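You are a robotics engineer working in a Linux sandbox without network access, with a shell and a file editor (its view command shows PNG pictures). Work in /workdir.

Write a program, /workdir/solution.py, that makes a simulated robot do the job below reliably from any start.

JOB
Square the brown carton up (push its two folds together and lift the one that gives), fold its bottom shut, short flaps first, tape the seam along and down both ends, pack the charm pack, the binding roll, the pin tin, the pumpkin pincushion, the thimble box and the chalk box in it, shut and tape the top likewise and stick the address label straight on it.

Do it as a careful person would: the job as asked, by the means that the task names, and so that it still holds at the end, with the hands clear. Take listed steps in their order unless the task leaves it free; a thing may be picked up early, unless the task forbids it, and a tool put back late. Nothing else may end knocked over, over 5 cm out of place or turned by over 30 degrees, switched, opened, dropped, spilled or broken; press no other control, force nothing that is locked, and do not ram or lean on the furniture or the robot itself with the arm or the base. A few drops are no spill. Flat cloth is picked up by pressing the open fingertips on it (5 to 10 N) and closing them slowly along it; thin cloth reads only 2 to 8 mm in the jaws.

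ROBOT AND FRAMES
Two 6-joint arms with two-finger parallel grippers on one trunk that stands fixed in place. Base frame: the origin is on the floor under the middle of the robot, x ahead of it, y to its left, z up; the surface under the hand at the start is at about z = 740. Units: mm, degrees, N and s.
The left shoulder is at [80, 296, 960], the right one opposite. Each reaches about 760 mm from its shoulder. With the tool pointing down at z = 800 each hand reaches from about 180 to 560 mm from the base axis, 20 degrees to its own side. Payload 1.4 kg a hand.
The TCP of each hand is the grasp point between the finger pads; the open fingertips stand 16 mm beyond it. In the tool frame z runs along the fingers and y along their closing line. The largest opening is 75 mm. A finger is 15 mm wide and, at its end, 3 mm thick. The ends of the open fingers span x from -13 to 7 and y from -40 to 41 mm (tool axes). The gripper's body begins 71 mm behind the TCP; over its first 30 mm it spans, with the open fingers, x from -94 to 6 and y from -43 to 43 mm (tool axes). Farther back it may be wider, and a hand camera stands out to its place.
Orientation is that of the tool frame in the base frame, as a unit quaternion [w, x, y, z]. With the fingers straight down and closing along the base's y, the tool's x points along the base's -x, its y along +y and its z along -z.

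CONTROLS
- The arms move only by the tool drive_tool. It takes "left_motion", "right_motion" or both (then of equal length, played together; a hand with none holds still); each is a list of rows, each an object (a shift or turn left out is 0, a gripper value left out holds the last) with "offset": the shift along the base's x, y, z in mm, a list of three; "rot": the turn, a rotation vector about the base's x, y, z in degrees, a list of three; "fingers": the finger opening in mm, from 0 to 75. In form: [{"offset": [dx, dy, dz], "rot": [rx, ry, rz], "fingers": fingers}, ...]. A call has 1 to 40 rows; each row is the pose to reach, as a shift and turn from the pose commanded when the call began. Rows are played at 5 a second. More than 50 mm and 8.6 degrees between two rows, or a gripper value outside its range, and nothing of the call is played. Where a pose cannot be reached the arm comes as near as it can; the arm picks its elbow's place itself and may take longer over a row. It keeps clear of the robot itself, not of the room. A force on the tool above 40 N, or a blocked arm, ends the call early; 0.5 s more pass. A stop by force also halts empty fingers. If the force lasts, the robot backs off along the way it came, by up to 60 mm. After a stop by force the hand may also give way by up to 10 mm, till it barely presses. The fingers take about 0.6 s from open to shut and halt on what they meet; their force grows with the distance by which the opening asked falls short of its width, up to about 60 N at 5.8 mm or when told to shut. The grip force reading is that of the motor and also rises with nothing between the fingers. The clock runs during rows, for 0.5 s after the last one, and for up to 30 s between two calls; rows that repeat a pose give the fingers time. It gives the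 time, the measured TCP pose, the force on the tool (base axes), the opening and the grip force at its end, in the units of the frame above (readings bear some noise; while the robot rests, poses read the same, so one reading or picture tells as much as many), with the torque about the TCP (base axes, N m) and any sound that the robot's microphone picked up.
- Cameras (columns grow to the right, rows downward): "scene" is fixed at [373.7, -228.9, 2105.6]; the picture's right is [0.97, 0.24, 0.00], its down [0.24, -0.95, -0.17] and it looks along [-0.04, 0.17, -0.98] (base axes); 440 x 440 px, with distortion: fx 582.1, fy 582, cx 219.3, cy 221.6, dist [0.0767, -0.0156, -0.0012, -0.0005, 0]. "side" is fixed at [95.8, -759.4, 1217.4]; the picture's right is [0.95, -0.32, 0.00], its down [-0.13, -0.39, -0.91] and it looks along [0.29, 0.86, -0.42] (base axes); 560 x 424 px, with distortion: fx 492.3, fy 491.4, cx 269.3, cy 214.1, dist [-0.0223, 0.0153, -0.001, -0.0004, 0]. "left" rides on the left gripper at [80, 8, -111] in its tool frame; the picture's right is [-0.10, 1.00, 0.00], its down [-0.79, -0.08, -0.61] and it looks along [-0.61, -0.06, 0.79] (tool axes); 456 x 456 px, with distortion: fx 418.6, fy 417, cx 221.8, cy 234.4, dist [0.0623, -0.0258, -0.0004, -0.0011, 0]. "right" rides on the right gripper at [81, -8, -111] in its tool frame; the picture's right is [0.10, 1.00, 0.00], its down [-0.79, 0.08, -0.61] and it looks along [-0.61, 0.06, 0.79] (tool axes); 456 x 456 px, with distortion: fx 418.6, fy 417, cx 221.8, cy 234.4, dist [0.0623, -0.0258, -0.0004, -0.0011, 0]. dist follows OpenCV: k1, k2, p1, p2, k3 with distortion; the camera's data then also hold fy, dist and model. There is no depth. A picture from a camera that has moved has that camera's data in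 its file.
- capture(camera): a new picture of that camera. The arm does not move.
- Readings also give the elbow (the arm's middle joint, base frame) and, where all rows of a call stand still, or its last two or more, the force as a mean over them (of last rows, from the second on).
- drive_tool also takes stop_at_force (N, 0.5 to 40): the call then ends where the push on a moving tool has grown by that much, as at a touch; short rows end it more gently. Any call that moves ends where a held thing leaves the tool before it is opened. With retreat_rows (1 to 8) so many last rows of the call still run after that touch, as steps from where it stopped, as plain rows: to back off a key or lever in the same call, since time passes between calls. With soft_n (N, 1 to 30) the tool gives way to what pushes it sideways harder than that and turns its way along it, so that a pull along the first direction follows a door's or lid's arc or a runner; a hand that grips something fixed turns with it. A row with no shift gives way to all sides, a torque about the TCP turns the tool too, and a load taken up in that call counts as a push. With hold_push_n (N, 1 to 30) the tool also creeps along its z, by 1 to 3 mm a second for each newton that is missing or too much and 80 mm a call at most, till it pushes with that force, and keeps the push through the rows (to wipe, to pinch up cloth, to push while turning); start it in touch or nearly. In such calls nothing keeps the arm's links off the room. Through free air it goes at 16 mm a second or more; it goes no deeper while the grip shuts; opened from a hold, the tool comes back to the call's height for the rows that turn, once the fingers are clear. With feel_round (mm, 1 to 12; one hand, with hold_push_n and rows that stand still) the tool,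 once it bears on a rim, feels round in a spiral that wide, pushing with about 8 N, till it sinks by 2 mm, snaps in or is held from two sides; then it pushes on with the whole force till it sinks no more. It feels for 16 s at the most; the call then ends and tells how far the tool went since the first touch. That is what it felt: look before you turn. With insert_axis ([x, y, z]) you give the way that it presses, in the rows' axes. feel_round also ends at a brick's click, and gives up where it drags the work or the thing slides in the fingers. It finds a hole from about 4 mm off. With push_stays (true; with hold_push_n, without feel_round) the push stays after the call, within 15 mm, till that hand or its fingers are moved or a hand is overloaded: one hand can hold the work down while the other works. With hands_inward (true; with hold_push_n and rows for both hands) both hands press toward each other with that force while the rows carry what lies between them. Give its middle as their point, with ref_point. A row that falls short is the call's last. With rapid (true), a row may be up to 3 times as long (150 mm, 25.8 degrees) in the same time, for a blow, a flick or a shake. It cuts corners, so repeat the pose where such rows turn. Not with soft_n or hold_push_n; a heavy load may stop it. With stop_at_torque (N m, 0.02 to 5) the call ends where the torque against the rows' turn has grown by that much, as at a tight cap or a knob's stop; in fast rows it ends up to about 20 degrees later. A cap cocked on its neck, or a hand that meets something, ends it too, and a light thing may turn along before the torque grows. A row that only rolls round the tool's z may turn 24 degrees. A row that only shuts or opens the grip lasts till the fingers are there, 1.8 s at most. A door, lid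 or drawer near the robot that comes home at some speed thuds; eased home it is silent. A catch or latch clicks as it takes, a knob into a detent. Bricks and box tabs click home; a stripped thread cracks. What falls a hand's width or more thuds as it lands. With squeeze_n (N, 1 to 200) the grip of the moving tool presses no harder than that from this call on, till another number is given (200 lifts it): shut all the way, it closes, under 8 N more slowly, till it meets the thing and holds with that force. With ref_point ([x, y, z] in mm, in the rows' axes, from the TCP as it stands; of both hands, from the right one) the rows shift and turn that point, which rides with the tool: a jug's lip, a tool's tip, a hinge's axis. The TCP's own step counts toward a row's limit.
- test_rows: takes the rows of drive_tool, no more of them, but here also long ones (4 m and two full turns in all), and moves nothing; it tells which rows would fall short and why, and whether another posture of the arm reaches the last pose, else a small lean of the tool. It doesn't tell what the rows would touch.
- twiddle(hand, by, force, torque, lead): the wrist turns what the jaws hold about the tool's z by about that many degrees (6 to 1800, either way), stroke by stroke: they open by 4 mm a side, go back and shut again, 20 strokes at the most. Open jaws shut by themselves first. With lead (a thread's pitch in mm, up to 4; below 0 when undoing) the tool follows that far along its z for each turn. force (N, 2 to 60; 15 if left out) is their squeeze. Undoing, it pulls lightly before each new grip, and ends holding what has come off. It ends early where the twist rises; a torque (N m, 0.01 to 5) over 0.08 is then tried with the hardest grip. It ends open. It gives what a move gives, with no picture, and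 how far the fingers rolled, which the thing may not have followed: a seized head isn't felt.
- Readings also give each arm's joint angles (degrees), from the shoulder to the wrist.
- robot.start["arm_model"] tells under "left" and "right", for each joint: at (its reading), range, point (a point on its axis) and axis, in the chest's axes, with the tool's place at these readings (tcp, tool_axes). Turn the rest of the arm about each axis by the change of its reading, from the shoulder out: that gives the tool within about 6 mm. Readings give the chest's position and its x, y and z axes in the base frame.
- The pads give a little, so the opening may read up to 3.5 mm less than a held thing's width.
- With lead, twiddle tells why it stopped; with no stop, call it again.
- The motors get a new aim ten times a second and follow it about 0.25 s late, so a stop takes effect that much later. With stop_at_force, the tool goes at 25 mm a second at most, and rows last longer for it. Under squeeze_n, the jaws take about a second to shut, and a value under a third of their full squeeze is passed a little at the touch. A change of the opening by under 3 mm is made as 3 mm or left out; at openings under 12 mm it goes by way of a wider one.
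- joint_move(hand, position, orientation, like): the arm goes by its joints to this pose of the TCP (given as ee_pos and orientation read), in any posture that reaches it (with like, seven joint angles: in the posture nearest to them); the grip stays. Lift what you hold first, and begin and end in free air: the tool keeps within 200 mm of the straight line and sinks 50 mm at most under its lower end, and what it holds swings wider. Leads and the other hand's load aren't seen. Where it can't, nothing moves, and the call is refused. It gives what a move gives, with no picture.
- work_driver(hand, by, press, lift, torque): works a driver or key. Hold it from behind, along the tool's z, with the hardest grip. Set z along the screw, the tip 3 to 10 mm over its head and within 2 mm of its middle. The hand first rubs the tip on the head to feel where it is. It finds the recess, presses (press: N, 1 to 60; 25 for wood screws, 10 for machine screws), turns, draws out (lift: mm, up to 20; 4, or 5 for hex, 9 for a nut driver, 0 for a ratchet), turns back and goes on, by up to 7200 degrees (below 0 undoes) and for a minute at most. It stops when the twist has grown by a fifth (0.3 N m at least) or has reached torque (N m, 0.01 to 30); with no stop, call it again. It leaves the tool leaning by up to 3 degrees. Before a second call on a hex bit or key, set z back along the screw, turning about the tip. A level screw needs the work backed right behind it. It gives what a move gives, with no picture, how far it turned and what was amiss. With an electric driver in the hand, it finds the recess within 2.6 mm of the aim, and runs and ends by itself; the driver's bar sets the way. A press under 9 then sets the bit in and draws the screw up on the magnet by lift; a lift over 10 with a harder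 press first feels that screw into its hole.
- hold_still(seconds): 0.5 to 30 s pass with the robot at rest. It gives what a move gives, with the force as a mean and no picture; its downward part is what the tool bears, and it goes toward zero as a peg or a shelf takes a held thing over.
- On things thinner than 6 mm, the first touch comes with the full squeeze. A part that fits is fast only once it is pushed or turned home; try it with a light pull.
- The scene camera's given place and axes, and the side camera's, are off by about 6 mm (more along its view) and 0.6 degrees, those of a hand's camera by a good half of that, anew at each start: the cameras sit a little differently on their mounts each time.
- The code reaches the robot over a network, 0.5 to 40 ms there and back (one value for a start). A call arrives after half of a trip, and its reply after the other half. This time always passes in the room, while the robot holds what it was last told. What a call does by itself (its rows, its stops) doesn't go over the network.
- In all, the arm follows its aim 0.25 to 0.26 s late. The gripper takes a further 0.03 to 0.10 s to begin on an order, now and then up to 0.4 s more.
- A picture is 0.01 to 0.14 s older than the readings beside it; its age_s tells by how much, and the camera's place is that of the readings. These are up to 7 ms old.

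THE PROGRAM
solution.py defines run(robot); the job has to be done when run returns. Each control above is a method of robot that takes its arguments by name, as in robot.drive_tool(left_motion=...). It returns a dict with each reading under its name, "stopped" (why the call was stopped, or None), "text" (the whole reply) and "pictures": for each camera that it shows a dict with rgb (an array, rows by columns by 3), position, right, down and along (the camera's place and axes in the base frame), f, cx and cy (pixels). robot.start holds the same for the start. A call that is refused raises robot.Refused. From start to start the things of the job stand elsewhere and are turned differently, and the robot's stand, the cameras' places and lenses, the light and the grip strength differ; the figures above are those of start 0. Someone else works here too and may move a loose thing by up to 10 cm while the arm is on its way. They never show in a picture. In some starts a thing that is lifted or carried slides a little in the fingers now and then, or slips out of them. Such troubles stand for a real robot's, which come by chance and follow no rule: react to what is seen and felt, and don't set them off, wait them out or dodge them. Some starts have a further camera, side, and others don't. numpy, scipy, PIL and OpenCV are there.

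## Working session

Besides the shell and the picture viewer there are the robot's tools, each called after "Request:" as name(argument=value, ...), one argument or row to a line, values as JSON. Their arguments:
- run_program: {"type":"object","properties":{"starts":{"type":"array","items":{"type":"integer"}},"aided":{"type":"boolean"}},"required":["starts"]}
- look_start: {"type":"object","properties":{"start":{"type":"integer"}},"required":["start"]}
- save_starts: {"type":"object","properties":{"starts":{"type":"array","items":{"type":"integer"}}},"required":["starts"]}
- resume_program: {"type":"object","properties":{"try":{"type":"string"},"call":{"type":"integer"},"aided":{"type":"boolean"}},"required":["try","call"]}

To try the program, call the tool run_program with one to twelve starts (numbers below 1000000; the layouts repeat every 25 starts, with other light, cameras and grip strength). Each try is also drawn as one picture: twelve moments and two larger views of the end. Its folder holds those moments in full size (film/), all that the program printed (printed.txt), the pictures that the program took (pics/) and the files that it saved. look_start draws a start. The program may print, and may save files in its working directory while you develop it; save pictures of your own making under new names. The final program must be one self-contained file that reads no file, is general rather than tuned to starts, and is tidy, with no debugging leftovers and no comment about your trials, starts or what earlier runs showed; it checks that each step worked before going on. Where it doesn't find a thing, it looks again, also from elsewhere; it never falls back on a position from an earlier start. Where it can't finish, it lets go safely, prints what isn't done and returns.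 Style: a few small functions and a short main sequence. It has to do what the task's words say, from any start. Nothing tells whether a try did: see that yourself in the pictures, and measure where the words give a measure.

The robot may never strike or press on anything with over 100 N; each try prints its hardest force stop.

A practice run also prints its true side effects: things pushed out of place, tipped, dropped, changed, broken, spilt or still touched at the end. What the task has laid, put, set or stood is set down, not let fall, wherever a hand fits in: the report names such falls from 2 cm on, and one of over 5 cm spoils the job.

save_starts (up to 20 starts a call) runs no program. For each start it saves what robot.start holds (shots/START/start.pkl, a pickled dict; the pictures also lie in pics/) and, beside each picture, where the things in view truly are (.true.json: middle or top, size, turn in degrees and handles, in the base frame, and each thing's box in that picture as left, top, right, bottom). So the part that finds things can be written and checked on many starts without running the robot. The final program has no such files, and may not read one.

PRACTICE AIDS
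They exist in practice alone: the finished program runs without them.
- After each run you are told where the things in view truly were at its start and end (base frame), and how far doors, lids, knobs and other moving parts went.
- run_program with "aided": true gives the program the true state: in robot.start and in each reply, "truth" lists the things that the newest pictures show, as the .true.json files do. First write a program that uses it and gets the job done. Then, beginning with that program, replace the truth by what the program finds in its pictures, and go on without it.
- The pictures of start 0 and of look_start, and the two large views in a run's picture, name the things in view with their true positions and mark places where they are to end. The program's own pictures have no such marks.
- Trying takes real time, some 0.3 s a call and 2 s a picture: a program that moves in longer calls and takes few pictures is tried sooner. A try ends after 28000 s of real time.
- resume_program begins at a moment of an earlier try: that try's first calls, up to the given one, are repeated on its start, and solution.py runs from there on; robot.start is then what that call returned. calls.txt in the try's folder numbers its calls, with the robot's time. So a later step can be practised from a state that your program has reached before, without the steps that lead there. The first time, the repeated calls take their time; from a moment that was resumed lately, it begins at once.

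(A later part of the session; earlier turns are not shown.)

```bash
cd /workdir && ls && wc -l src/*.py && cat src/base.py
```

```text
__pycache__
ba0.py
ba1.py
ca1.py
ca2.py
ca3.py
cam.py
crop
dry.py
exp
grid.py
it0.py
lay.py
lay2.py
lg
m1.py
mk
mock.py
mont.py
off.py
p1.py
p2.py
p3.py
p4.py
pics
pl1.py
pl2.py
pl3.py
pl4.py
pl5.py
pl6.py
pl7.py
runs
shots
show
solution.py
src
src_old
start0
syn.py
tr.py
v
  317 src/base.py
  248 src/carton.py
   62 src/dev.py
   52 src/dev0.py
  178 src/plan.py
  247 src/sight.py
  207 src/things.py
 1311 total
import contextlib
import dataclasses
import functools
import itertools
import math

import cv2
import numpy as np
from scipy.spatial.distance import cdist
from scipy.spatial.transform import Rotation

TABLE = 740.0
X, Y, Z = np.eye(3)
SIDE = {"left": 1.0, "right": -1.0}
OTHER = {"left": "right", "right": "left"}
LIMITS = np.array([[-148, 173], [-88, 118], [20, 175], [-88, 88], [2, 178], [-118, 118]], float)
SAG = np.array([0, 0.055, 0.07, 0.3, 0.9, 0])  # degrees for each N m at a joint
PLAY = 0.1  # degrees of slack either way in the first joint
FRICTION = np.array([0.3, 0.7, 0.7, 0.07, 0.03, 0.03])  # N m
STIFFNESS = np.radians([80, 80, 80, 10, 10, 10])  # N m for each degree that a motor trails its aim


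class Failed(Exception):
    """A step could not be done."""


def check(condition, trouble):
    if not condition:
        raise Failed(trouble)


# ---------------------------------------------------------------- geometry

def vec(*a):
    return np.array(a, float)


def norm(v):
    return float(np.linalg.norm(v))


def unit(v):
    return np.asarray(v, float) / norm(v)


def wrap(deg, period=360.0):
    return (deg + period / 2) % period - period / 2


def cos(deg):
    return np.cos(np.radians(deg))


def sin(deg):
    return np.sin(np.radians(deg))


def heading(v):
    return math.degrees(math.atan2(v[1], v[0]))


def rotmat(v):
    return cv2.Rodrigues(np.radians(np.asarray(v, float)))[0]


def rotvec(R):
    return np.degrees(Rotation.from_matrix(R).as_rotvec())


class Pose:
    """A place and an orientation; pose * pose chains them and pose * points moves points."""

    def __init__(self, p=(0, 0, 0), R=None):
        self.p = np.array(p, float)
        self.R = np.eye(3) if R is None else R

    def __mul__(self, other):
        if isinstance(other, Pose):
            return Pose(self.p + self.R @ other.p, self.R @ other.R)
        return np.asarray(other, float) @ self.R.T + self.p

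    def __add__(self, shift):
        return Pose(self.p + shift, self.R)

    def inv(self):
        return Pose(-self.R.T @ self.p, self.R.T)

    def toward(self, other, share):
        return Pose(self.p + share * (other.p - self.p), rotmat(share * rotvec(other.R @ self.R.T)) @ self.R)

    def gap(self, other):
        """Millimetres and degrees to another pose."""
        return norm(other.p - self.p), norm(rotvec(other.R @ self.R.T))


def axes(along, camera_side):
    """Tool axes with the fingers along one direction and the camera toward another."""
    z = unit(along)
    x = unit(camera_side - z * np.dot(camera_side, z))
    return np.column_stack([x, np.cross(z, x), z])


DOWN = axes(-Z, -X)


# ---------------------------------------------------------------- arm model

def shoulder(hand):
    return vec(60, 300 * SIDE[hand], 960)


def joints(hand, pose):
    """Joint angles for a pose, and by how many degrees they keep inside their ranges."""
    s, R = SIDE[hand], pose.R
    w = pose.p - 166.3 * R[:, 2] - 44.0 * R[:, 0] - shoulder(hand)
    az = math.atan2(w[1], w[0])
    c, n = math.cos(az), math.sin(az)
    A = np.array([[c, n, 0], [-n, c, 0], [0, 0, 1]]) @ R
    yaw = math.asin(max(-1.0, min(1.0, A[1, 2])))
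    pitch = math.atan2(-A[2, 2], A[0, 2])
    roll = math.atan2(A[1, 0], A[1, 1])
    r = math.hypot(w[0], w[1]) - 20 - 74 * math.cos(pitch)
    h = w[2] + 74 * math.sin(pitch)
    reach = math.hypot(r, h)
    d = min(max(reach, 20.0), 516.0)
    lift = math.atan2(r, h) - math.acos((264 ** 2 + d * d - 252.24 ** 2) / (528 * d))
    elbow = math.pi - math.acos((264 ** 2 + 252.24 ** 2 - d * d) / (528 * 252.24)) + 0.24017
    q = np.degrees([-s * az, lift, elbow, pitch + math.pi / 2 - lift - elbow,
                    math.pi / 2 + s * yaw, -s * roll])
    return q, min((q - LIMITS[:, 0]).min(), (LIMITS[:, 1] - q).min(), 515 - reach)


def forward(hand, q):
    """The tool's pose at these joint angles, and each joint's point and axis."""
    s = SIDE[hand]
    links = ((shoulder(hand), -s * Z, q[0]), (20 * X, Y, q[1]), (264 * Z, Y, q[2] - 90),
             (vec(245, 0, 60), Y, q[3]), (74 * X, s * Z, q[4] - 90), (0 * X, -s * X, q[5]))
    p, R, points, hinges = np.zeros(3), np.eye(3), [], []
    for shift, axis, angle in links:
        p = p + R @ shift
        points.append(p)
        hinges.append(R @ axis)
        R = R @ rotmat(axis * angle)
    tool = Pose(p + R @ vec(166.3, 0, -44), R @ np.column_stack([-Z, Y, X]))
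    return tool, np.array(points), np.array(hinges)


def sag(hand, q):
    """How far each joint gives under the arm's own weight."""
    tool, P, A = forward(hand, q)
    centres = np.array([(P[1] + P[2]) / 2, (P[2] + P[3]) / 2, P[4], P[4] + 20 * tool.R[:, 2], P[4] + 80 * tool.R[:, 2]])
    weights = vec(1.3, 0.9, 0.45, 0.35, 0.6) * 9.81e-3
    moments = np.array([weights[max(j - 1, 0):] @ (centres[max(j - 1, 0):] - P[j]) for j in range(6)])
    return SAG * (moments[:, 0] * A[:, 1] - moments[:, 1] * A[:, 0])


def subdivide(hands, a, b):
    """Even steps between two sets of joint angles, each short enough for one row."""
    count, haste = 0.5, 2
    while haste > 1:
        count = math.ceil(count * haste)
        steps = np.linspace(a, b, count + 1)
        ways = [[forward(hand, q[k])[0] for q in steps] for k, hand in enumerate(hands)]
        haste = np.max([p.gap(q) / vec(44, 7.6) for way in ways for p, q in zip(way, way[1:])])
    return steps[1:]


class Arm:
    """One arm, with the errors between what its motors read and where it truly is."""

    def __init__(self, name):
        self.name = name
        self.motors = np.zeros(6)
        self.errors = np.zeros(15)  # joint offsets, base shift, camera shift, camera turn
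        self.push = np.zeros(3)  # the force that the tool is to exert
        self.point = vec(0, 0, 16)  # where on the tool it does so
        self.load = (0.0, np.zeros(3))  # the weight carried, and where on the tool
        self.held = np.zeros((0, 4))  # balls that fill what is carried, in tool axes

    def true(self, q):
        return forward(self.name, q + self.errors[:6] + sag(self.name, q))[0] + self.errors[6:9]

    def angles(self, pose):
        q = joints(self.name, pose + -self.errors[6:9])[0] - self.errors[:6]
        return q - sag(self.name, q)

    def command(self, pose, push):
        """The motor angles to aim at for the soft arm to stand at a pose while it pushes."""
        q = self.angles(pose)
        tool, P, A = forward(self.name, q)
        moments = np.cross(tool * self.point - P, push) + np.cross(tool * self.load[1] - P, Z * self.load[0])
        torques = (moments * A).sum(1) / 1000
        return np.clip(q + torques / STIFFNESS + torques * SAG, *LIMITS.T)

    def lacking(self):
        """The further force that would take the working point to its goal."""
        tool, P, A = forward(self.name, self.angles(self.goal))
        J = np.cross(A, tool * self.point - P)
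        give = J.T @ (np.radians(1 / STIFFNESS)[:, None] * J) / 1000
        return np.linalg.solve(give + 0.3 * np.eye(3), self.lag)

    @property
    def lag(self):
        return self.goal * self.point - self.pose * self.point

    def margin(self, pose):
        q, room = joints(self.name, pose + -self.errors[6:9])
        q = q - self.errors[:6]
        return min(room, (q - LIMITS[:, 0]).min(), (LIMITS[:, 1] - q).min(), (q[2] - 35) / 2)

    def update(self, reply):
        w, x, y, z = reply[self.name + "_orientation"]
        self.read = Pose(reply[self.name + "_ee_pos"], Rotation.from_quat([x, y, z, w]).as_matrix())
        q = joints(self.name, self.read)[0]
        self.motors = vec(np.clip(self.motors[0], q[0] - PLAY, q[0] + PLAY), *q[1:])
        self.force = np.array(reply[self.name + "_wrist_force"])
        self.width = reply[self.name + "_gripper_width"]

    @property
    def q(self):
        """The joint angles, less what the joints give under the tool's push."""
        torques = STIFFNESS * (joints(self.name, self.aim)[0] - self.motors)
        return self.motors - SAG * (torques - np.clip(torques, -FRICTION, FRICTION))

    @property
    def pose(self):
        return self.true(self.q)


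class Rig:
    """The robot, driven in true poses."""

    def __init__(self, robot):
        self.robot = robot
        self.left, self.right = Arm("left"), Arm("right")
        self.arms = {"left": self.left, "right": self.right}
        self.errors = np.zeros(6)  # shift and turn of the scene camera
        self.things = {}  # the blocks that each known thing fills
        self.frames = {}  # where each was last seen
        self.carton = None
        self.table = None  # a map of the table
        self.note(robot.start)
        for arm in self.arms.values():
            arm.aim = arm.read
            arm.goal = arm.pose

    def blocks(self, *but):
        return [b for name, blocks in self.things.items() if name not in but for b in blocks]

    def note(self, reply):
        self.reply = reply
        for arm in self.arms.values():
            arm.update(reply)

    def play(self, tracks, fingers=None, **options):
        """Plays a list of (pose, push) for each hand, easing in and out; tells whether all of it was played."""
        arms = [self.arms[name] for name in tracks]
        stations = [[joints(arm.name, arm.aim)[0]] + [arm.command(*row) for row in tracks[arm.name]] for arm in arms]
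        stations = np.array(stations).swapaxes(0, 1)
        steps = [stations[0]] + [q for a, b in zip(stations, stations[1:]) for q in subdivide(list(tracks), a, b)]
        for first in range(0, len(steps) - 1, 38):
            q = np.pad(steps[first:first + 39], ((1, 2), (0, 0), (0, 0)), "edge")
            aims = [[forward(name, a)[0] for a in (q[:-2, k] + q[1:-1, k] + q[2:, k]) / 3] for k, name in enumerate(tracks)]
            for arm, poses in zip(arms, aims):
                rows = [{"offset": (a.p - arm.aim.p).tolist(), "rot": rotvec(a.R @ arm.aim.R.T).tolist()} for a in poses]
                if fingers and arm.name in fingers:
                    rows[0]["fingers"] = float(fingers[arm.name])
                options[arm.name + "_motion"] = rows
            self.note(self.robot.drive_tool(**options))
            if self.reply["stopped"] or "as far as the arm can" in self.reply["text"]:
                for arm in arms:
                    self.settle(arm)
                return False
            for arm, poses in zip(arms, aims):
                arm.aim, (arm.goal, arm.push) = poses[-1], tracks[arm.name][-1]
        return True

    def settle(self, arm):
        """After a call that ended early, aims the arm at where it stands."""
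        arm.aim = arm.read
        arm.goal, arm.push = arm.pose, np.zeros(3)
        x, y, z, w = Rotation.from_matrix(arm.aim.R).as_quat()
        with contextlib.suppress(self.robot.Refused):
            self.note(self.robot.joint_move(hand=arm.name, position=arm.aim.p.tolist(), orientation=[w, x, y, z]))

    def move(self, speed=150, spin=36, fingers=None, push=None, rest=0, **goals):
        """Moves the hands in straight lines through their waypoints, in step; a new push builds up on the first leg."""
        ways = {name: goals.pop(name) for name in SIDE if name in goals}
        ways = {name: [self.arms[name].goal] + (w if isinstance(w, list) else [w]) for name, w in ways.items()}
        pushes = {name: (self.arms[name].push, (push or {}).get(name, np.zeros(3))) for name in ways}
        tracks = {name: [] for name in ways}
        for k in range(1, max(map(len, ways.values()))):
            legs = {name: (w[min(k - 1, len(w) - 1)], w[min(k, len(w) - 1)]) for name, w in ways.items()}
            far, angle = np.max([a.gap(b) for a, b in legs.values()], axis=0)
            change = max(norm(b - a) for a, b in pushes.values()) if k == 1 else 0
            rows = max(1, math.ceil(5 * max(far / speed, angle / spin) + change / 4 - 0.01))
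            for name, (a, b) in legs.items():
                old, new = pushes[name]
                tracks[name] += [(a.toward(b, s), new if k > 1 else old + s * (new - old)) for s in np.arange(1, rows + 1) / rows]
        return self.play({name: t + t[-1:] * rest for name, t in tracks.items()}, fingers, **goals)

    def lead(self, limit=15, tries=3, near=4, **ways):
        """Leads the hands through waypoints, pushing as hard as it takes up to a limit; tells the last lag in mm."""
        arms = [self.arms[name] for name in ways]
        for poses in zip(*ways.values()):
            for _ in range(tries):
                push = {arm.name: arm.push + arm.lacking() for arm in arms}
                push = {name: f * min(1, limit / (norm(f) + 0.01)) for name, f in push.items()}
                self.move(speed=60, push=push, **dict(zip(ways, poses)))
                lag = max(norm(arm.lag) for arm in arms)
                if lag < near:
                    break
        return lag

    def grip(self, rows=2, squeeze=None, **widths):
        options = {} if squeeze is None else {"squeeze_n": squeeze}
        return self.play({name: [(self.arms[name].goal, self.arms[name].push)] * rows for name in widths}, widths, **options)
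```

```bash
cd /workdir && cat src/plan.py src/carton.py
```

```text
# ---------------------------------------------------------------- keeping clear

CUBE = np.array(list(itertools.product((-1, 1), repeat=3)))


class Block:
    """A box-shaped obstacle."""

    def __init__(self, pose, size):
        self.pose, self.half = pose, np.asarray(size, float) / 2

    @property
    def corners(self):
        return self.pose * (CUBE * self.half)


def upright(p, yaw=0.0):
    return Pose(p, rotmat(yaw * Z))


def tip(p, R):
    """The tool pose with these axes whose fingertips are at p."""
    return Pose(p - 16 * R[:, 2], R)


def attitudes(hand, p, leans=(10, 22, 34, 46, 58, 68), turns=range(-90, 91, 30), rolls=range(-100, 101, 25)):
    """Tool axes to choose from at a point: leaning away from the shoulder, turned to either side, and rolled."""
    out = heading(p - shoulder(hand))
    return [rotmat((out + t) * Z) @ rotmat(-a * Y) @ rotmat((r - t) * Z) @ DOWN for a in leans for t in turns for r in rolls]


@functools.cache
def gripper_balls(width):
    """Balls (x, y, z, radius) that fill the gripper in tool axes, the fingertips first."""
    finger = ((16, 2, (-5, 4)), (0, 4.5, (-19, -8, 2)), (-18, 7.5, (-32, -16, -1)), (-34, 10, (-52, -28, -4)), (-52, 12, (-84, -58, -32, -6)))
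    balls = [(x, s * (width / 2 + r), z, r) for z, r, xs in finger for x in xs for s in (1, -1)]
    balls += [(x, y, -68, 13) for x in (-82, -57, -32, -7) for y in (-31, 0, 31)]
    balls += [(-44, 0, z, 31) for z in (-95, -120, -145, -170)]
    return np.array(balls + [(x, 0, -117, 8) for x in (0, 20, 40, 60)] + [(88, 0, -113, 22)], float)


def lowest(pose, width):
    """The height of the gripper's lowest point."""
    balls = gripper_balls(round(width))
    return ((pose * balls[:, :3])[:, 2] - balls[:, 3]).min()


def arm_balls(arm, pose, width):
    """Balls that fill the gripper, the wrist and the arm, and last what it holds."""
    s, q = SIDE[arm.name], joints(arm.name, pose)[0]
    out = vec(cos(q[0]), -s * sin(q[0]), 0)
    pitch = q[1:4].sum() - 90
    ahead, above = out * cos(pitch) - Z * sin(pitch), out * sin(pitch) + Z * cos(pitch)
    wrist = pose * vec(-44, 0, -166.3)
    root = shoulder(arm.name) + 20 * out
    elbow = root + 264 * (out * sin(q[1]) + Z * cos(q[1]))
    shares = np.array([[0], [0.2], [0.4], [0.6], [0.8]])
    links = np.vstack([wrist + 40 * above, wrist + 80 * above, wrist - 37 * ahead,
                       (wrist - 74 * ahead) * (1 - shares) + elbow * shares, elbow * (1 - shares) + root * shares])
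    balls = gripper_balls(round(width))
    return (np.vstack([pose * balls[:, :3], links, pose * arm.held[:, :3]]),
            np.concatenate([balls[:, 3], np.full(len(links), 38), arm.held[:, 3]]))


def distances(points, blocks):
    """Signed distance from each point to the nearest block."""
    p, R, half = (np.array(a) for a in zip(*((b.pose.p, b.pose.R, b.half) for b in blocks)))
    d = np.abs((points - p[:, None]) @ R) - half[:, None]
    return (np.linalg.norm(np.maximum(d, 0), axis=2) + np.minimum(d.max(2), 0)).min(0)


def between(one, other):
    """The gap between two sets of balls."""
    return (cdist(one[0], other[0]) - one[1][:, None] - other[1]).min()


BODY = [Block(Pose(p), size) for p, size in (((55, 300, 930), (115, 115, 140)), ((55, -300, 930), (115, 115, 140)),
                                             ((40, 0, 845), (260, 860, 80)), ((0, 0, 1300), (100, 100, 900)))]


def gap(arm, pose, width, blocks, touched=(), other=None):
    """The millimetres that an arm keeps from everything; its fingertips may meet the table and what is touched."""
    points, radii = balls = arm_balls(arm, pose, width)
    gaps = [(points[10:, 2] - radii[10:]).min() + 8 - TABLE, (distances(points[:56], BODY) - radii[:56]).min()]
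    if blocks:
        gaps.append((distances(points, blocks) - radii).min())
    if touched:
        gaps.append((distances(points[16:], touched) - radii[16:]).min())
    if other:
        gaps.append(between(balls, other) - 10)
    return min(gaps)


def room(arm, pose, *surroundings):
    """The least that a pose leaves to spare, in degrees of a joint or in millimetres."""
    margin = arm.margin(pose)
    return margin - 50 if margin < 0 else min(margin, gap(arm, pose, *surroundings))


def route(start, end, spare):
    """Joint angles that lead from start to end and keep clear, grown as a tree from either end."""
    ends = [(q, spare(q) - 2) for q in (start, end)]

    def free(a, b):
        steps = np.linspace(a, b, 2 + int(np.abs(b - a).max() / 2))
        return all(spare(q) >= min(20, *(least + norm(q - e) / 2 for e, least in ends)) for q in steps[::-1])

    if free(start, end):
        return [start, end]
    trees, rng = ([[start]], [[end]]), np.random.default_rng(0)
    for k in range(1500):
        mine, theirs = trees[k % 2], trees[1 - k % 2]
        way = mine[int(len(mine) * rng.random() ** 2)]
        q = np.clip(way[-1] + rng.normal(0, 1, 6) * rng.uniform(5, 30), LIMITS[:, 0] + 8, LIMITS[:, 1] - 8)
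        if free(way[-1], q):
            mine.append(way + [q])
            near = min(theirs, key=lambda w: norm(w[-1] - q))
            if free(q, near[-1]):
                return (mine[-1] + near[::-1])[::-1 if k % 2 else 1]
    raise Failed("no free way for the arm")


def travel(g, hand, goal, width=None):
    """Takes a hand to a pose, clear of everything, and sets its fingers."""
    arm, other = g.arms[hand], g.arms[OTHER[hand]]
    if width is not None and width < arm.width - 5:
        g.grip(**{hand: width})
    blocks, other = g.blocks(), arm_balls(other, other.pose, other.width)

    def spare(q):
        pose = forward(hand, q)[0]
        sound = norm(joints(hand, pose)[0] - q) < 1 and norm((pose * vec(-44, 0, -166) - shoulder(hand))[:2]) > 70
        return gap(arm, arm.true(q), max(arm.width, width or 0), blocks, (), other) if sound else -np.inf

    if arm.margin(goal) < -5 or spare(arm.angles(goal)) < 0:
        raise Failed(f"the {hand} hand cannot get to {np.round(goal.p)}")
    way = route(arm.angles(arm.goal), arm.angles(goal), spare)
    return g.play({hand: [(arm.true(q), 0 * Z) for q in way[1:]]}, None if width is None else {hand: width})


def best(options, rate):
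    """The option whose worst rating is highest, and that rating; rate yields an option's ratings one by one."""
    winner, record = None, -np.inf
    for option in options:
        worst = np.inf
        for rating in rate(option):
            worst = min(worst, rating)
            if worst <= record:
                break
        else:
            winner, record = option, worst
    return winner, record


def choose(g, hand, ways, width, *touched):
    """Of some ways, the best ones first, one that the hand can follow clear of all but the things that it is to touch."""
    arm, other = g.arms[hand], g.arms[OTHER[hand]]
    surroundings = g.blocks(*touched), [b for name in touched for b in g.things[name]], arm_balls(other, other.pose, other.width)

    def rate(option):
        yield 15 - 8 * option[0] / len(ways)
        yield from (room(arm, pose, width, *surroundings) for pose in option[1])

    (number, way), rating = best(enumerate(ways), rate)
    log("chose", number, "of", len(ways), rating)
    check(rating > -3, f"the {hand} hand has no room at {np.round(way[0].p)}")
    return way


PARK = {hand: Pose((230, 480 * s, 990), rotmat(30 * s * Z) @ DOWN) for hand, s in SIDE.items()}


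def park(g, *hands):
    for hand in hands or SIDE:
        if g.arms[hand].goal.gap(PARK[hand])[0] > 20:
            travel(g, hand, PARK[hand])


# ---------------------------------------------------------------- the carton

FAR, LEFT, NEAR, RIGHT = range(4)  # its walls and flaps; far and near are the long ones


@dataclasses.dataclass
class Carton:
    """The opened carton. Its rim frame lies in the end that is worked on: z out of it, x through the far wall."""
    rim: Pose
    skew: float = 0  # degrees out of square
    flaps: tuple = (0, 0, 0, 0)  # how far those at the rim are folded in
    foot: float = 0  # and those at the other end

    def but(self, **changes):
        return dataclasses.replace(self, **changes)

    @property
    def height(self):
        return 104 + 68 * cos(self.foot)

    def hinge(self, k):
        """The frame on a flap's crease, with x outward."""
        s = 1 if k < 2 else -1
        if k % 2:
            return self.rim * upright((0, 102 * s, -4), 90 * k + self.skew)
        return self.rim * upright(72 * s * vec(cos(self.skew), sin(self.skew), 0), 90 * k)

    def flap(self, k, angle):
        return self.hinge(k) * Pose(R=rotmat(-angle * Y))

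    def blocks(self):
        blocks = []
        for k, angle in enumerate(self.flaps):
            hinge, wide, deep = self.hinge(k), (200, 140)[k % 2], (102, 94)[k % 2]
            blocks += [Block(hinge * Pose(-deep / 2 * Z), (4, wide + 4, deep)),
                       Block(hinge * Pose(R=rotmat(-angle * Y)) * Pose(35 * Z), (4, wide - 2, 70)),
                       Block(hinge * Pose(-deep * Z, rotmat(self.foot * Y)) * Pose(-35 * Z), (4, wide - 2, 70))]
        return blocks

    def changed(self, numbers):
        """The carton shifted and turned on the table, skewed, and with its flaps folded further."""
        x, y, yaw, skew, *folds = numbers
        middle = self.rim * (-51 * Z)
        sink = 72 * (cos(self.skew + skew) - cos(self.skew)) * self.rim.R[2, 0]
        return self.but(rim=upright(middle + (x, y, sink), yaw) * (self.rim + -middle), skew=self.skew + skew, flaps=np.add(self.flaps, folds))

    def leaning(self, turn, lean):
        """Tool axes that lean from upright toward a heading in the rim frame."""
        return self.rim.R @ rotmat(turn * Z) @ rotmat(-lean * Y) @ DOWN


def believe(g, carton):
    g.carton, g.things["carton"] = carton, carton.blocks()
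    return carton


def track(g, *guesses, hands=SIDE, skew=4, flaps=8):
    """Looks at the carton and fits each guess to the pictures; gives the best."""
    believe(g, guesses[0])
    views = []
    for turn in (0, 45, -45):
        views += look(g, guesses[0].rim * (-40 * Z), hands, turn)
        hidden, fits = solids(g.blocks("carton", "clutter")), []
        for carton in guesses:
            for spread, grain in (((40, 40, 15, skew, 0, 0, 0, 0), 3), ((5, 5, 3, skew / 2, *[flaps] * 4), 0.8)):
                numbers, contrast = fit(views, BROWN, lambda n: solids(carton.changed(n).blocks()), np.zeros(8), spread, hidden, grain)
                carton = carton.changed(numbers)
            fits.append((contrast, carton))
        contrast, carton = max(fits, key=lambda pair: pair[0])
        state(g, "track %s skew %.0f flaps %s %s" % (DEV.off(carton), carton.skew, np.round(carton.flaps), ["%.2f" % f[0] for f in fits]))
        if contrast > 0.25:
            return believe(g, carton)
    raise Failed("the carton is not to be seen")


def tube(flat, angle):
    """The carton that lies where the flat one did, with its short walls raised by an angle."""
    return Carton(flat * Pose((-51, 70 - 72 * cos(angle), 2 + 72 * sin(angle)), rotmat(-90 * Y)), angle - 90)


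def work_spot(g):
    """The free place on the table where both hands can best work on the carton, with its seam toward the left shoulder."""
    handy = 3 * np.minimum(clearance(g, "carton", "gun", brink=40), 150) - np.linalg.norm(GRID - (410, -160, TABLE), axis=2)
    place = GRID.reshape(-1, 3)[handy.argmax()]
    return upright(place, heading(shoulder("left") - place) - 96)


# ---------------------------------------------------------------- squaring up

def at_folds(flat, x, lean, lift=0, height=6):
    """The hands at the two folds of the flat carton, the right one on its arc as that fold rises by an angle."""
    left = tip(vec(x, 173, 3.5), axes(vec(0, -sin(lean), -cos(lean)), -X))
    radius = np.interp(lift, (30, 60), (140, 132))
    right = tip(vec(x, -36 - radius * cos(lift), height + 1.5 + radius * sin(lift)), axes(vec(0, 0.15, -1), Y))
    return dict(left=flat * left, right=flat * right)


def astride(flat, angle):
    """The right hand with its open fingers on either side of the raised fold."""
    R = axes(vec(0, sin(80 - angle / 2), -cos(80 - angle / 2)), -X)
    return flat * Pose(vec(0, -25 - 140 * cos(angle), 6 + 140 * sin(angle)) + 6 * R[:, 2], R)


def footprint(block, radius=12):
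    """Balls along the edges of a block's lower face."""
    rim = [(s, t, -1) for s in np.linspace(-1, 1, 15) for t in (-1, 1)]
    return block.pose * (np.vstack([rim, np.array(rim)[:, (1, 0, 2)]]) * (block.half - radius)), radius


def apart(balls, blocks):
    return (distances(balls[0], blocks) - balls[1]).min()


def plan_squaring(g, flat):
    """Where the flat carton is to lie, where along its folds the hands push, and how far the left one leans."""
    blocks = g.blocks("carton")
    crowding = apart(footprint(Block(flat, (242, 340, 0))), blocks)

    def rate(option):
        cost, there, x, lean = option
        yield 12 - cost / 30
        yield 50 * on_table(g, there * vec((-60, -170, 0), (-60, 185, 0))) - 30
        yield from (apart(footprint(Block(flat.toward(there, s), (242, 340, 0))), blocks) - min(crowding - 12, 0) for s in (1, 0.6, 0.3))
        yield apart((there * np.array([(u, 172 + v, v) for u in range(-120, 121, 20) for v in (35, 70)]), 0), blocks) + 5
        for hand, pose in at_folds(there, x, lean).items():
            yield room(g.arms[hand], pose + 8 * SIDE[hand] * there.R[:, 1] + 2 * Z, 20 * (hand == "right"), blocks)
        yield from (room(g.right, astride(there, angle), 60, blocks) for angle in (40, 135))

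    moves = [(norm((x, y, 2.5 * yaw)) + 60 * bool(x or y or yaw), Pose(flat.p + (x, y, 0), rotmat(yaw * Z) @ flat.R))
             for x in range(-120, 121, 20) for y in range(-105, 106, 15) for yaw in range(-80, 81, 8) if abs(heading(flat.R[:, 0]) + yaw) < 32]
    options = [(cost + abs(x) / 2 + 2 * (39 - lean), there, x, lean) for cost, there in moves for x in (0, -30, 30) for lean in (39, 28)]
    option, rating = best(sorted(options, key=lambda option: option[0]), rate)
    log("squaring", option[1].p - flat.p, option[1].gap(flat)[1], *option[2:], rating)
    return (*option[1:], rating)


def drag(g, frame, there, points, force=5):
    """Slides a thing along the table under the fingertips of both hands."""
    frames = [frame.toward(there, share) for share in np.linspace(0, 1, 6)]
    ways = {}
    for hand, point in zip(SIDE, points):
        options = [[tip(f * point, rotmat(heading(f * point - shoulder(hand)) * Z) @ rotmat(-lean * Y) @ DOWN) for f in frames] for lean in (20, 30, 40, 50)]
        ways[hand] = choose(g, hand, options, 0, "carton")
        travel(g, hand, ways[hand][0] + 40 * Z, 0)
    g.move(speed=80, **{hand: way[0] for hand, way in ways.items()})
    g.move(push=dict.fromkeys(SIDE, -force * Z), **{hand: way[0] for hand, way in ways.items()})
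    g.move(speed=50, push={hand: force * (0.4 * unit(way[-1].p - way[0].p) - Z) for hand, way in ways.items()}, **ways)
    g.move(speed=80, **{hand: [g.arms[hand].pose, way[-1] + 60 * Z] for hand, way in ways.items()})


def raise_fold(g, flat, x, lean, height):
    """Pushes the two folds together and lifts the right one; the left hand stays at its fold."""
    across = flat.R[:, 1]
    start = at_folds(flat, x, lean, 0, height)
    for hand, s in SIDE.items():
        travel(g, hand, start[hand] + 8 * s * across + 70 * Z, 20 * (hand == "right"))
    g.move(speed=80, **{hand: start[hand] + 8 * s * across + 8 * Z for hand, s in SIDE.items()})
    g.lead(limit=3, near=1, right=[start["right"] + -8 * across])
    g.move(speed=30, push=dict(left=-2 * Z, right=g.right.push), left=[start["left"] + 8 * across, start["left"]], right=start["right"])
    state(g, "at folds")
    g.move(push=dict(left=-18 * across - 5.5 * Z, right=18 * across), **start)
    state(g, "pushed", True)
    g.move(speed=30, push=dict(right=18 * across), right=at_folds(flat, x, lean, 12)["right"])
    state(g, "lifted")
    for angles, force in (((20, 30), 6), ((45, 60, 75, 90), 2), ((70, 50), 0.5)):
        g.move(speed=50, push=dict(left=-force * across - 4 * Z, right=force * across),
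               left=start["left"], right=[at_folds(flat, x, lean, angle)["right"] for angle in angles])
        state(g, "a%d" % angles[-1])
    g.move(speed=80, right=[g.right.goal + -45 * across, g.right.goal + (60 * Z - 60 * across)])


def overfold(g, carton):
    """Leads the raised fold on past upright, so far that the carton springs back to square."""
    flat = carton.rim * tube(Pose(), carton.skew + 90).rim.inv()
    first, across = carton.skew + 90, flat.R[:, 1]
    travel(g, "right", astride(flat, first) * Pose(-55 * Z), 60)
    g.move(speed=60, right=astride(flat, first))
    g.play(dict(right=[(astride(flat, angle), 2.5 * across - np.interp(angle, (70, 100), (0, 6)) * Z) for angle in np.linspace(first, 100, 12)]))
    g.move(push=dict(right=across - 8 * Z), right=astride(flat, 100), left=g.left.goal)
    state(g, "astride", True)
    g.move(left=[g.left.goal + (15 * across + 30 * Z), g.left.goal + (110 * across + 130 * Z)])
    park(g, "left")
    g.move(speed=60, push=dict(right=-4 * Z), right=[astride(flat, angle) for angle in (115, 130, 145)])
    state(g, "over", True)
    g.move(speed=60, right=[astride(flat, 120), astride(flat, 100) + 40 * Z, astride(flat, 90) + 80 * Z])


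def square_up(g):
    """Opens the flat carton into a square tube."""
    heights = itertools.cycle((6, 4, 8, 2))
    for _ in range(9):
        flat = locate(g, "carton")
        there, x, lean, rating = plan_squaring(g, flat)
        if rating < 4 and make_room(g, flat):
            continue
        if there.gap(flat) > (1, 0) or there.gap(flat)[1] > 1:
            drag(g, flat, there, vec((0, 110, 11), (0, -110, 13)))
            g.frames["carton"] = there
            continue
        raise_fold(g, flat, x, lean, next(heights))
        carton = track(g, tube(flat, 45), tube(flat, 4), hands=["right"], skew=10, flaps=0)
        if carton.skew > -70:
            overfold(g, carton)
            carton = track(g, tube(flat, 88), skew=10, flaps=0)
            check(abs(carton.skew) < 15, "the carton does not stay square")
            return
        g.move(left=g.left.goal + 80 * Z)
    raise Failed("the carton does not open")


# ---------------------------------------------------------------- standing up and turning over

def stand_up(g, spot):
    """Raises the lying carton by its upper flap and stands it on a spot."""
    carton = g.carton
    body = Pose((74, 0, carton.height))
    start, end = carton.rim * (Pose(R=rotmat(-90 * Y)) * body).inv(), spot * Pose(-74 * X)

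    def way(slant, camera):
        R = axes(vec(0, sin(slant), -cos(slant)), camera * vec(0, cos(slant), sin(slant)))

        def hold(ground, tilt, deep=28, ahead=0, up=0):
            return ground * Pose(R=rotmat((tilt - 90) * Y)) * body * Pose((72, 0, 70), rotmat(ahead * Y)) * tip(vec(up, 0, -deep), R)

        return [hold(start, 0, -25, 30, 8), hold(start, 0, 25, 30, 10), hold(start, 15, 27, 15, 23), hold(start, 30),
                *(hold(start.toward(end, s) + 12 * Z, 30 + 42 * s) for s in (0, 0.33, 0.67, 1)), hold(end + Z, 72),
                hold(end, 90, 22, -18, -5), hold(end, 90, 22, -18, -5) + 45 * Z]

    def rate(option):
        hand, slant, poses = option
        yield 30 - abs(slant) / 4
        yield from (room(g.arms[hand], p, 50, g.blocks("carton"), carton.blocks()[3:] if k < 2 else ()) for k, p in enumerate(poses))

    (hand, slant, poses), rating = best(((hand, slant, way(slant, camera)) for slant in range(-60, 61, 10) for camera in (1, -1) for hand in SIDE), rate)
    log("stand", hand, slant, rating)
    check(rating > 0, "no hand can raise the carton")
    park(g, OTHER[hand])
    travel(g, hand, poses[0], 50)
    g.move(speed=60, **{hand: poses[1:4]})
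    g.grip(rows=4, squeeze=30, **{hand: 0})
    state(g, "gripped", True)
    check(g.arms[hand].width > 1, "the flap is not in the fingers")
    g.move(speed=80, **{hand: poses[4:9]})
    g.grip(**{hand: 35})
    g.move(speed=60, **{hand: poses[9:]})
    return track(g, carton.but(rim=spot + carton.height * Z))
```

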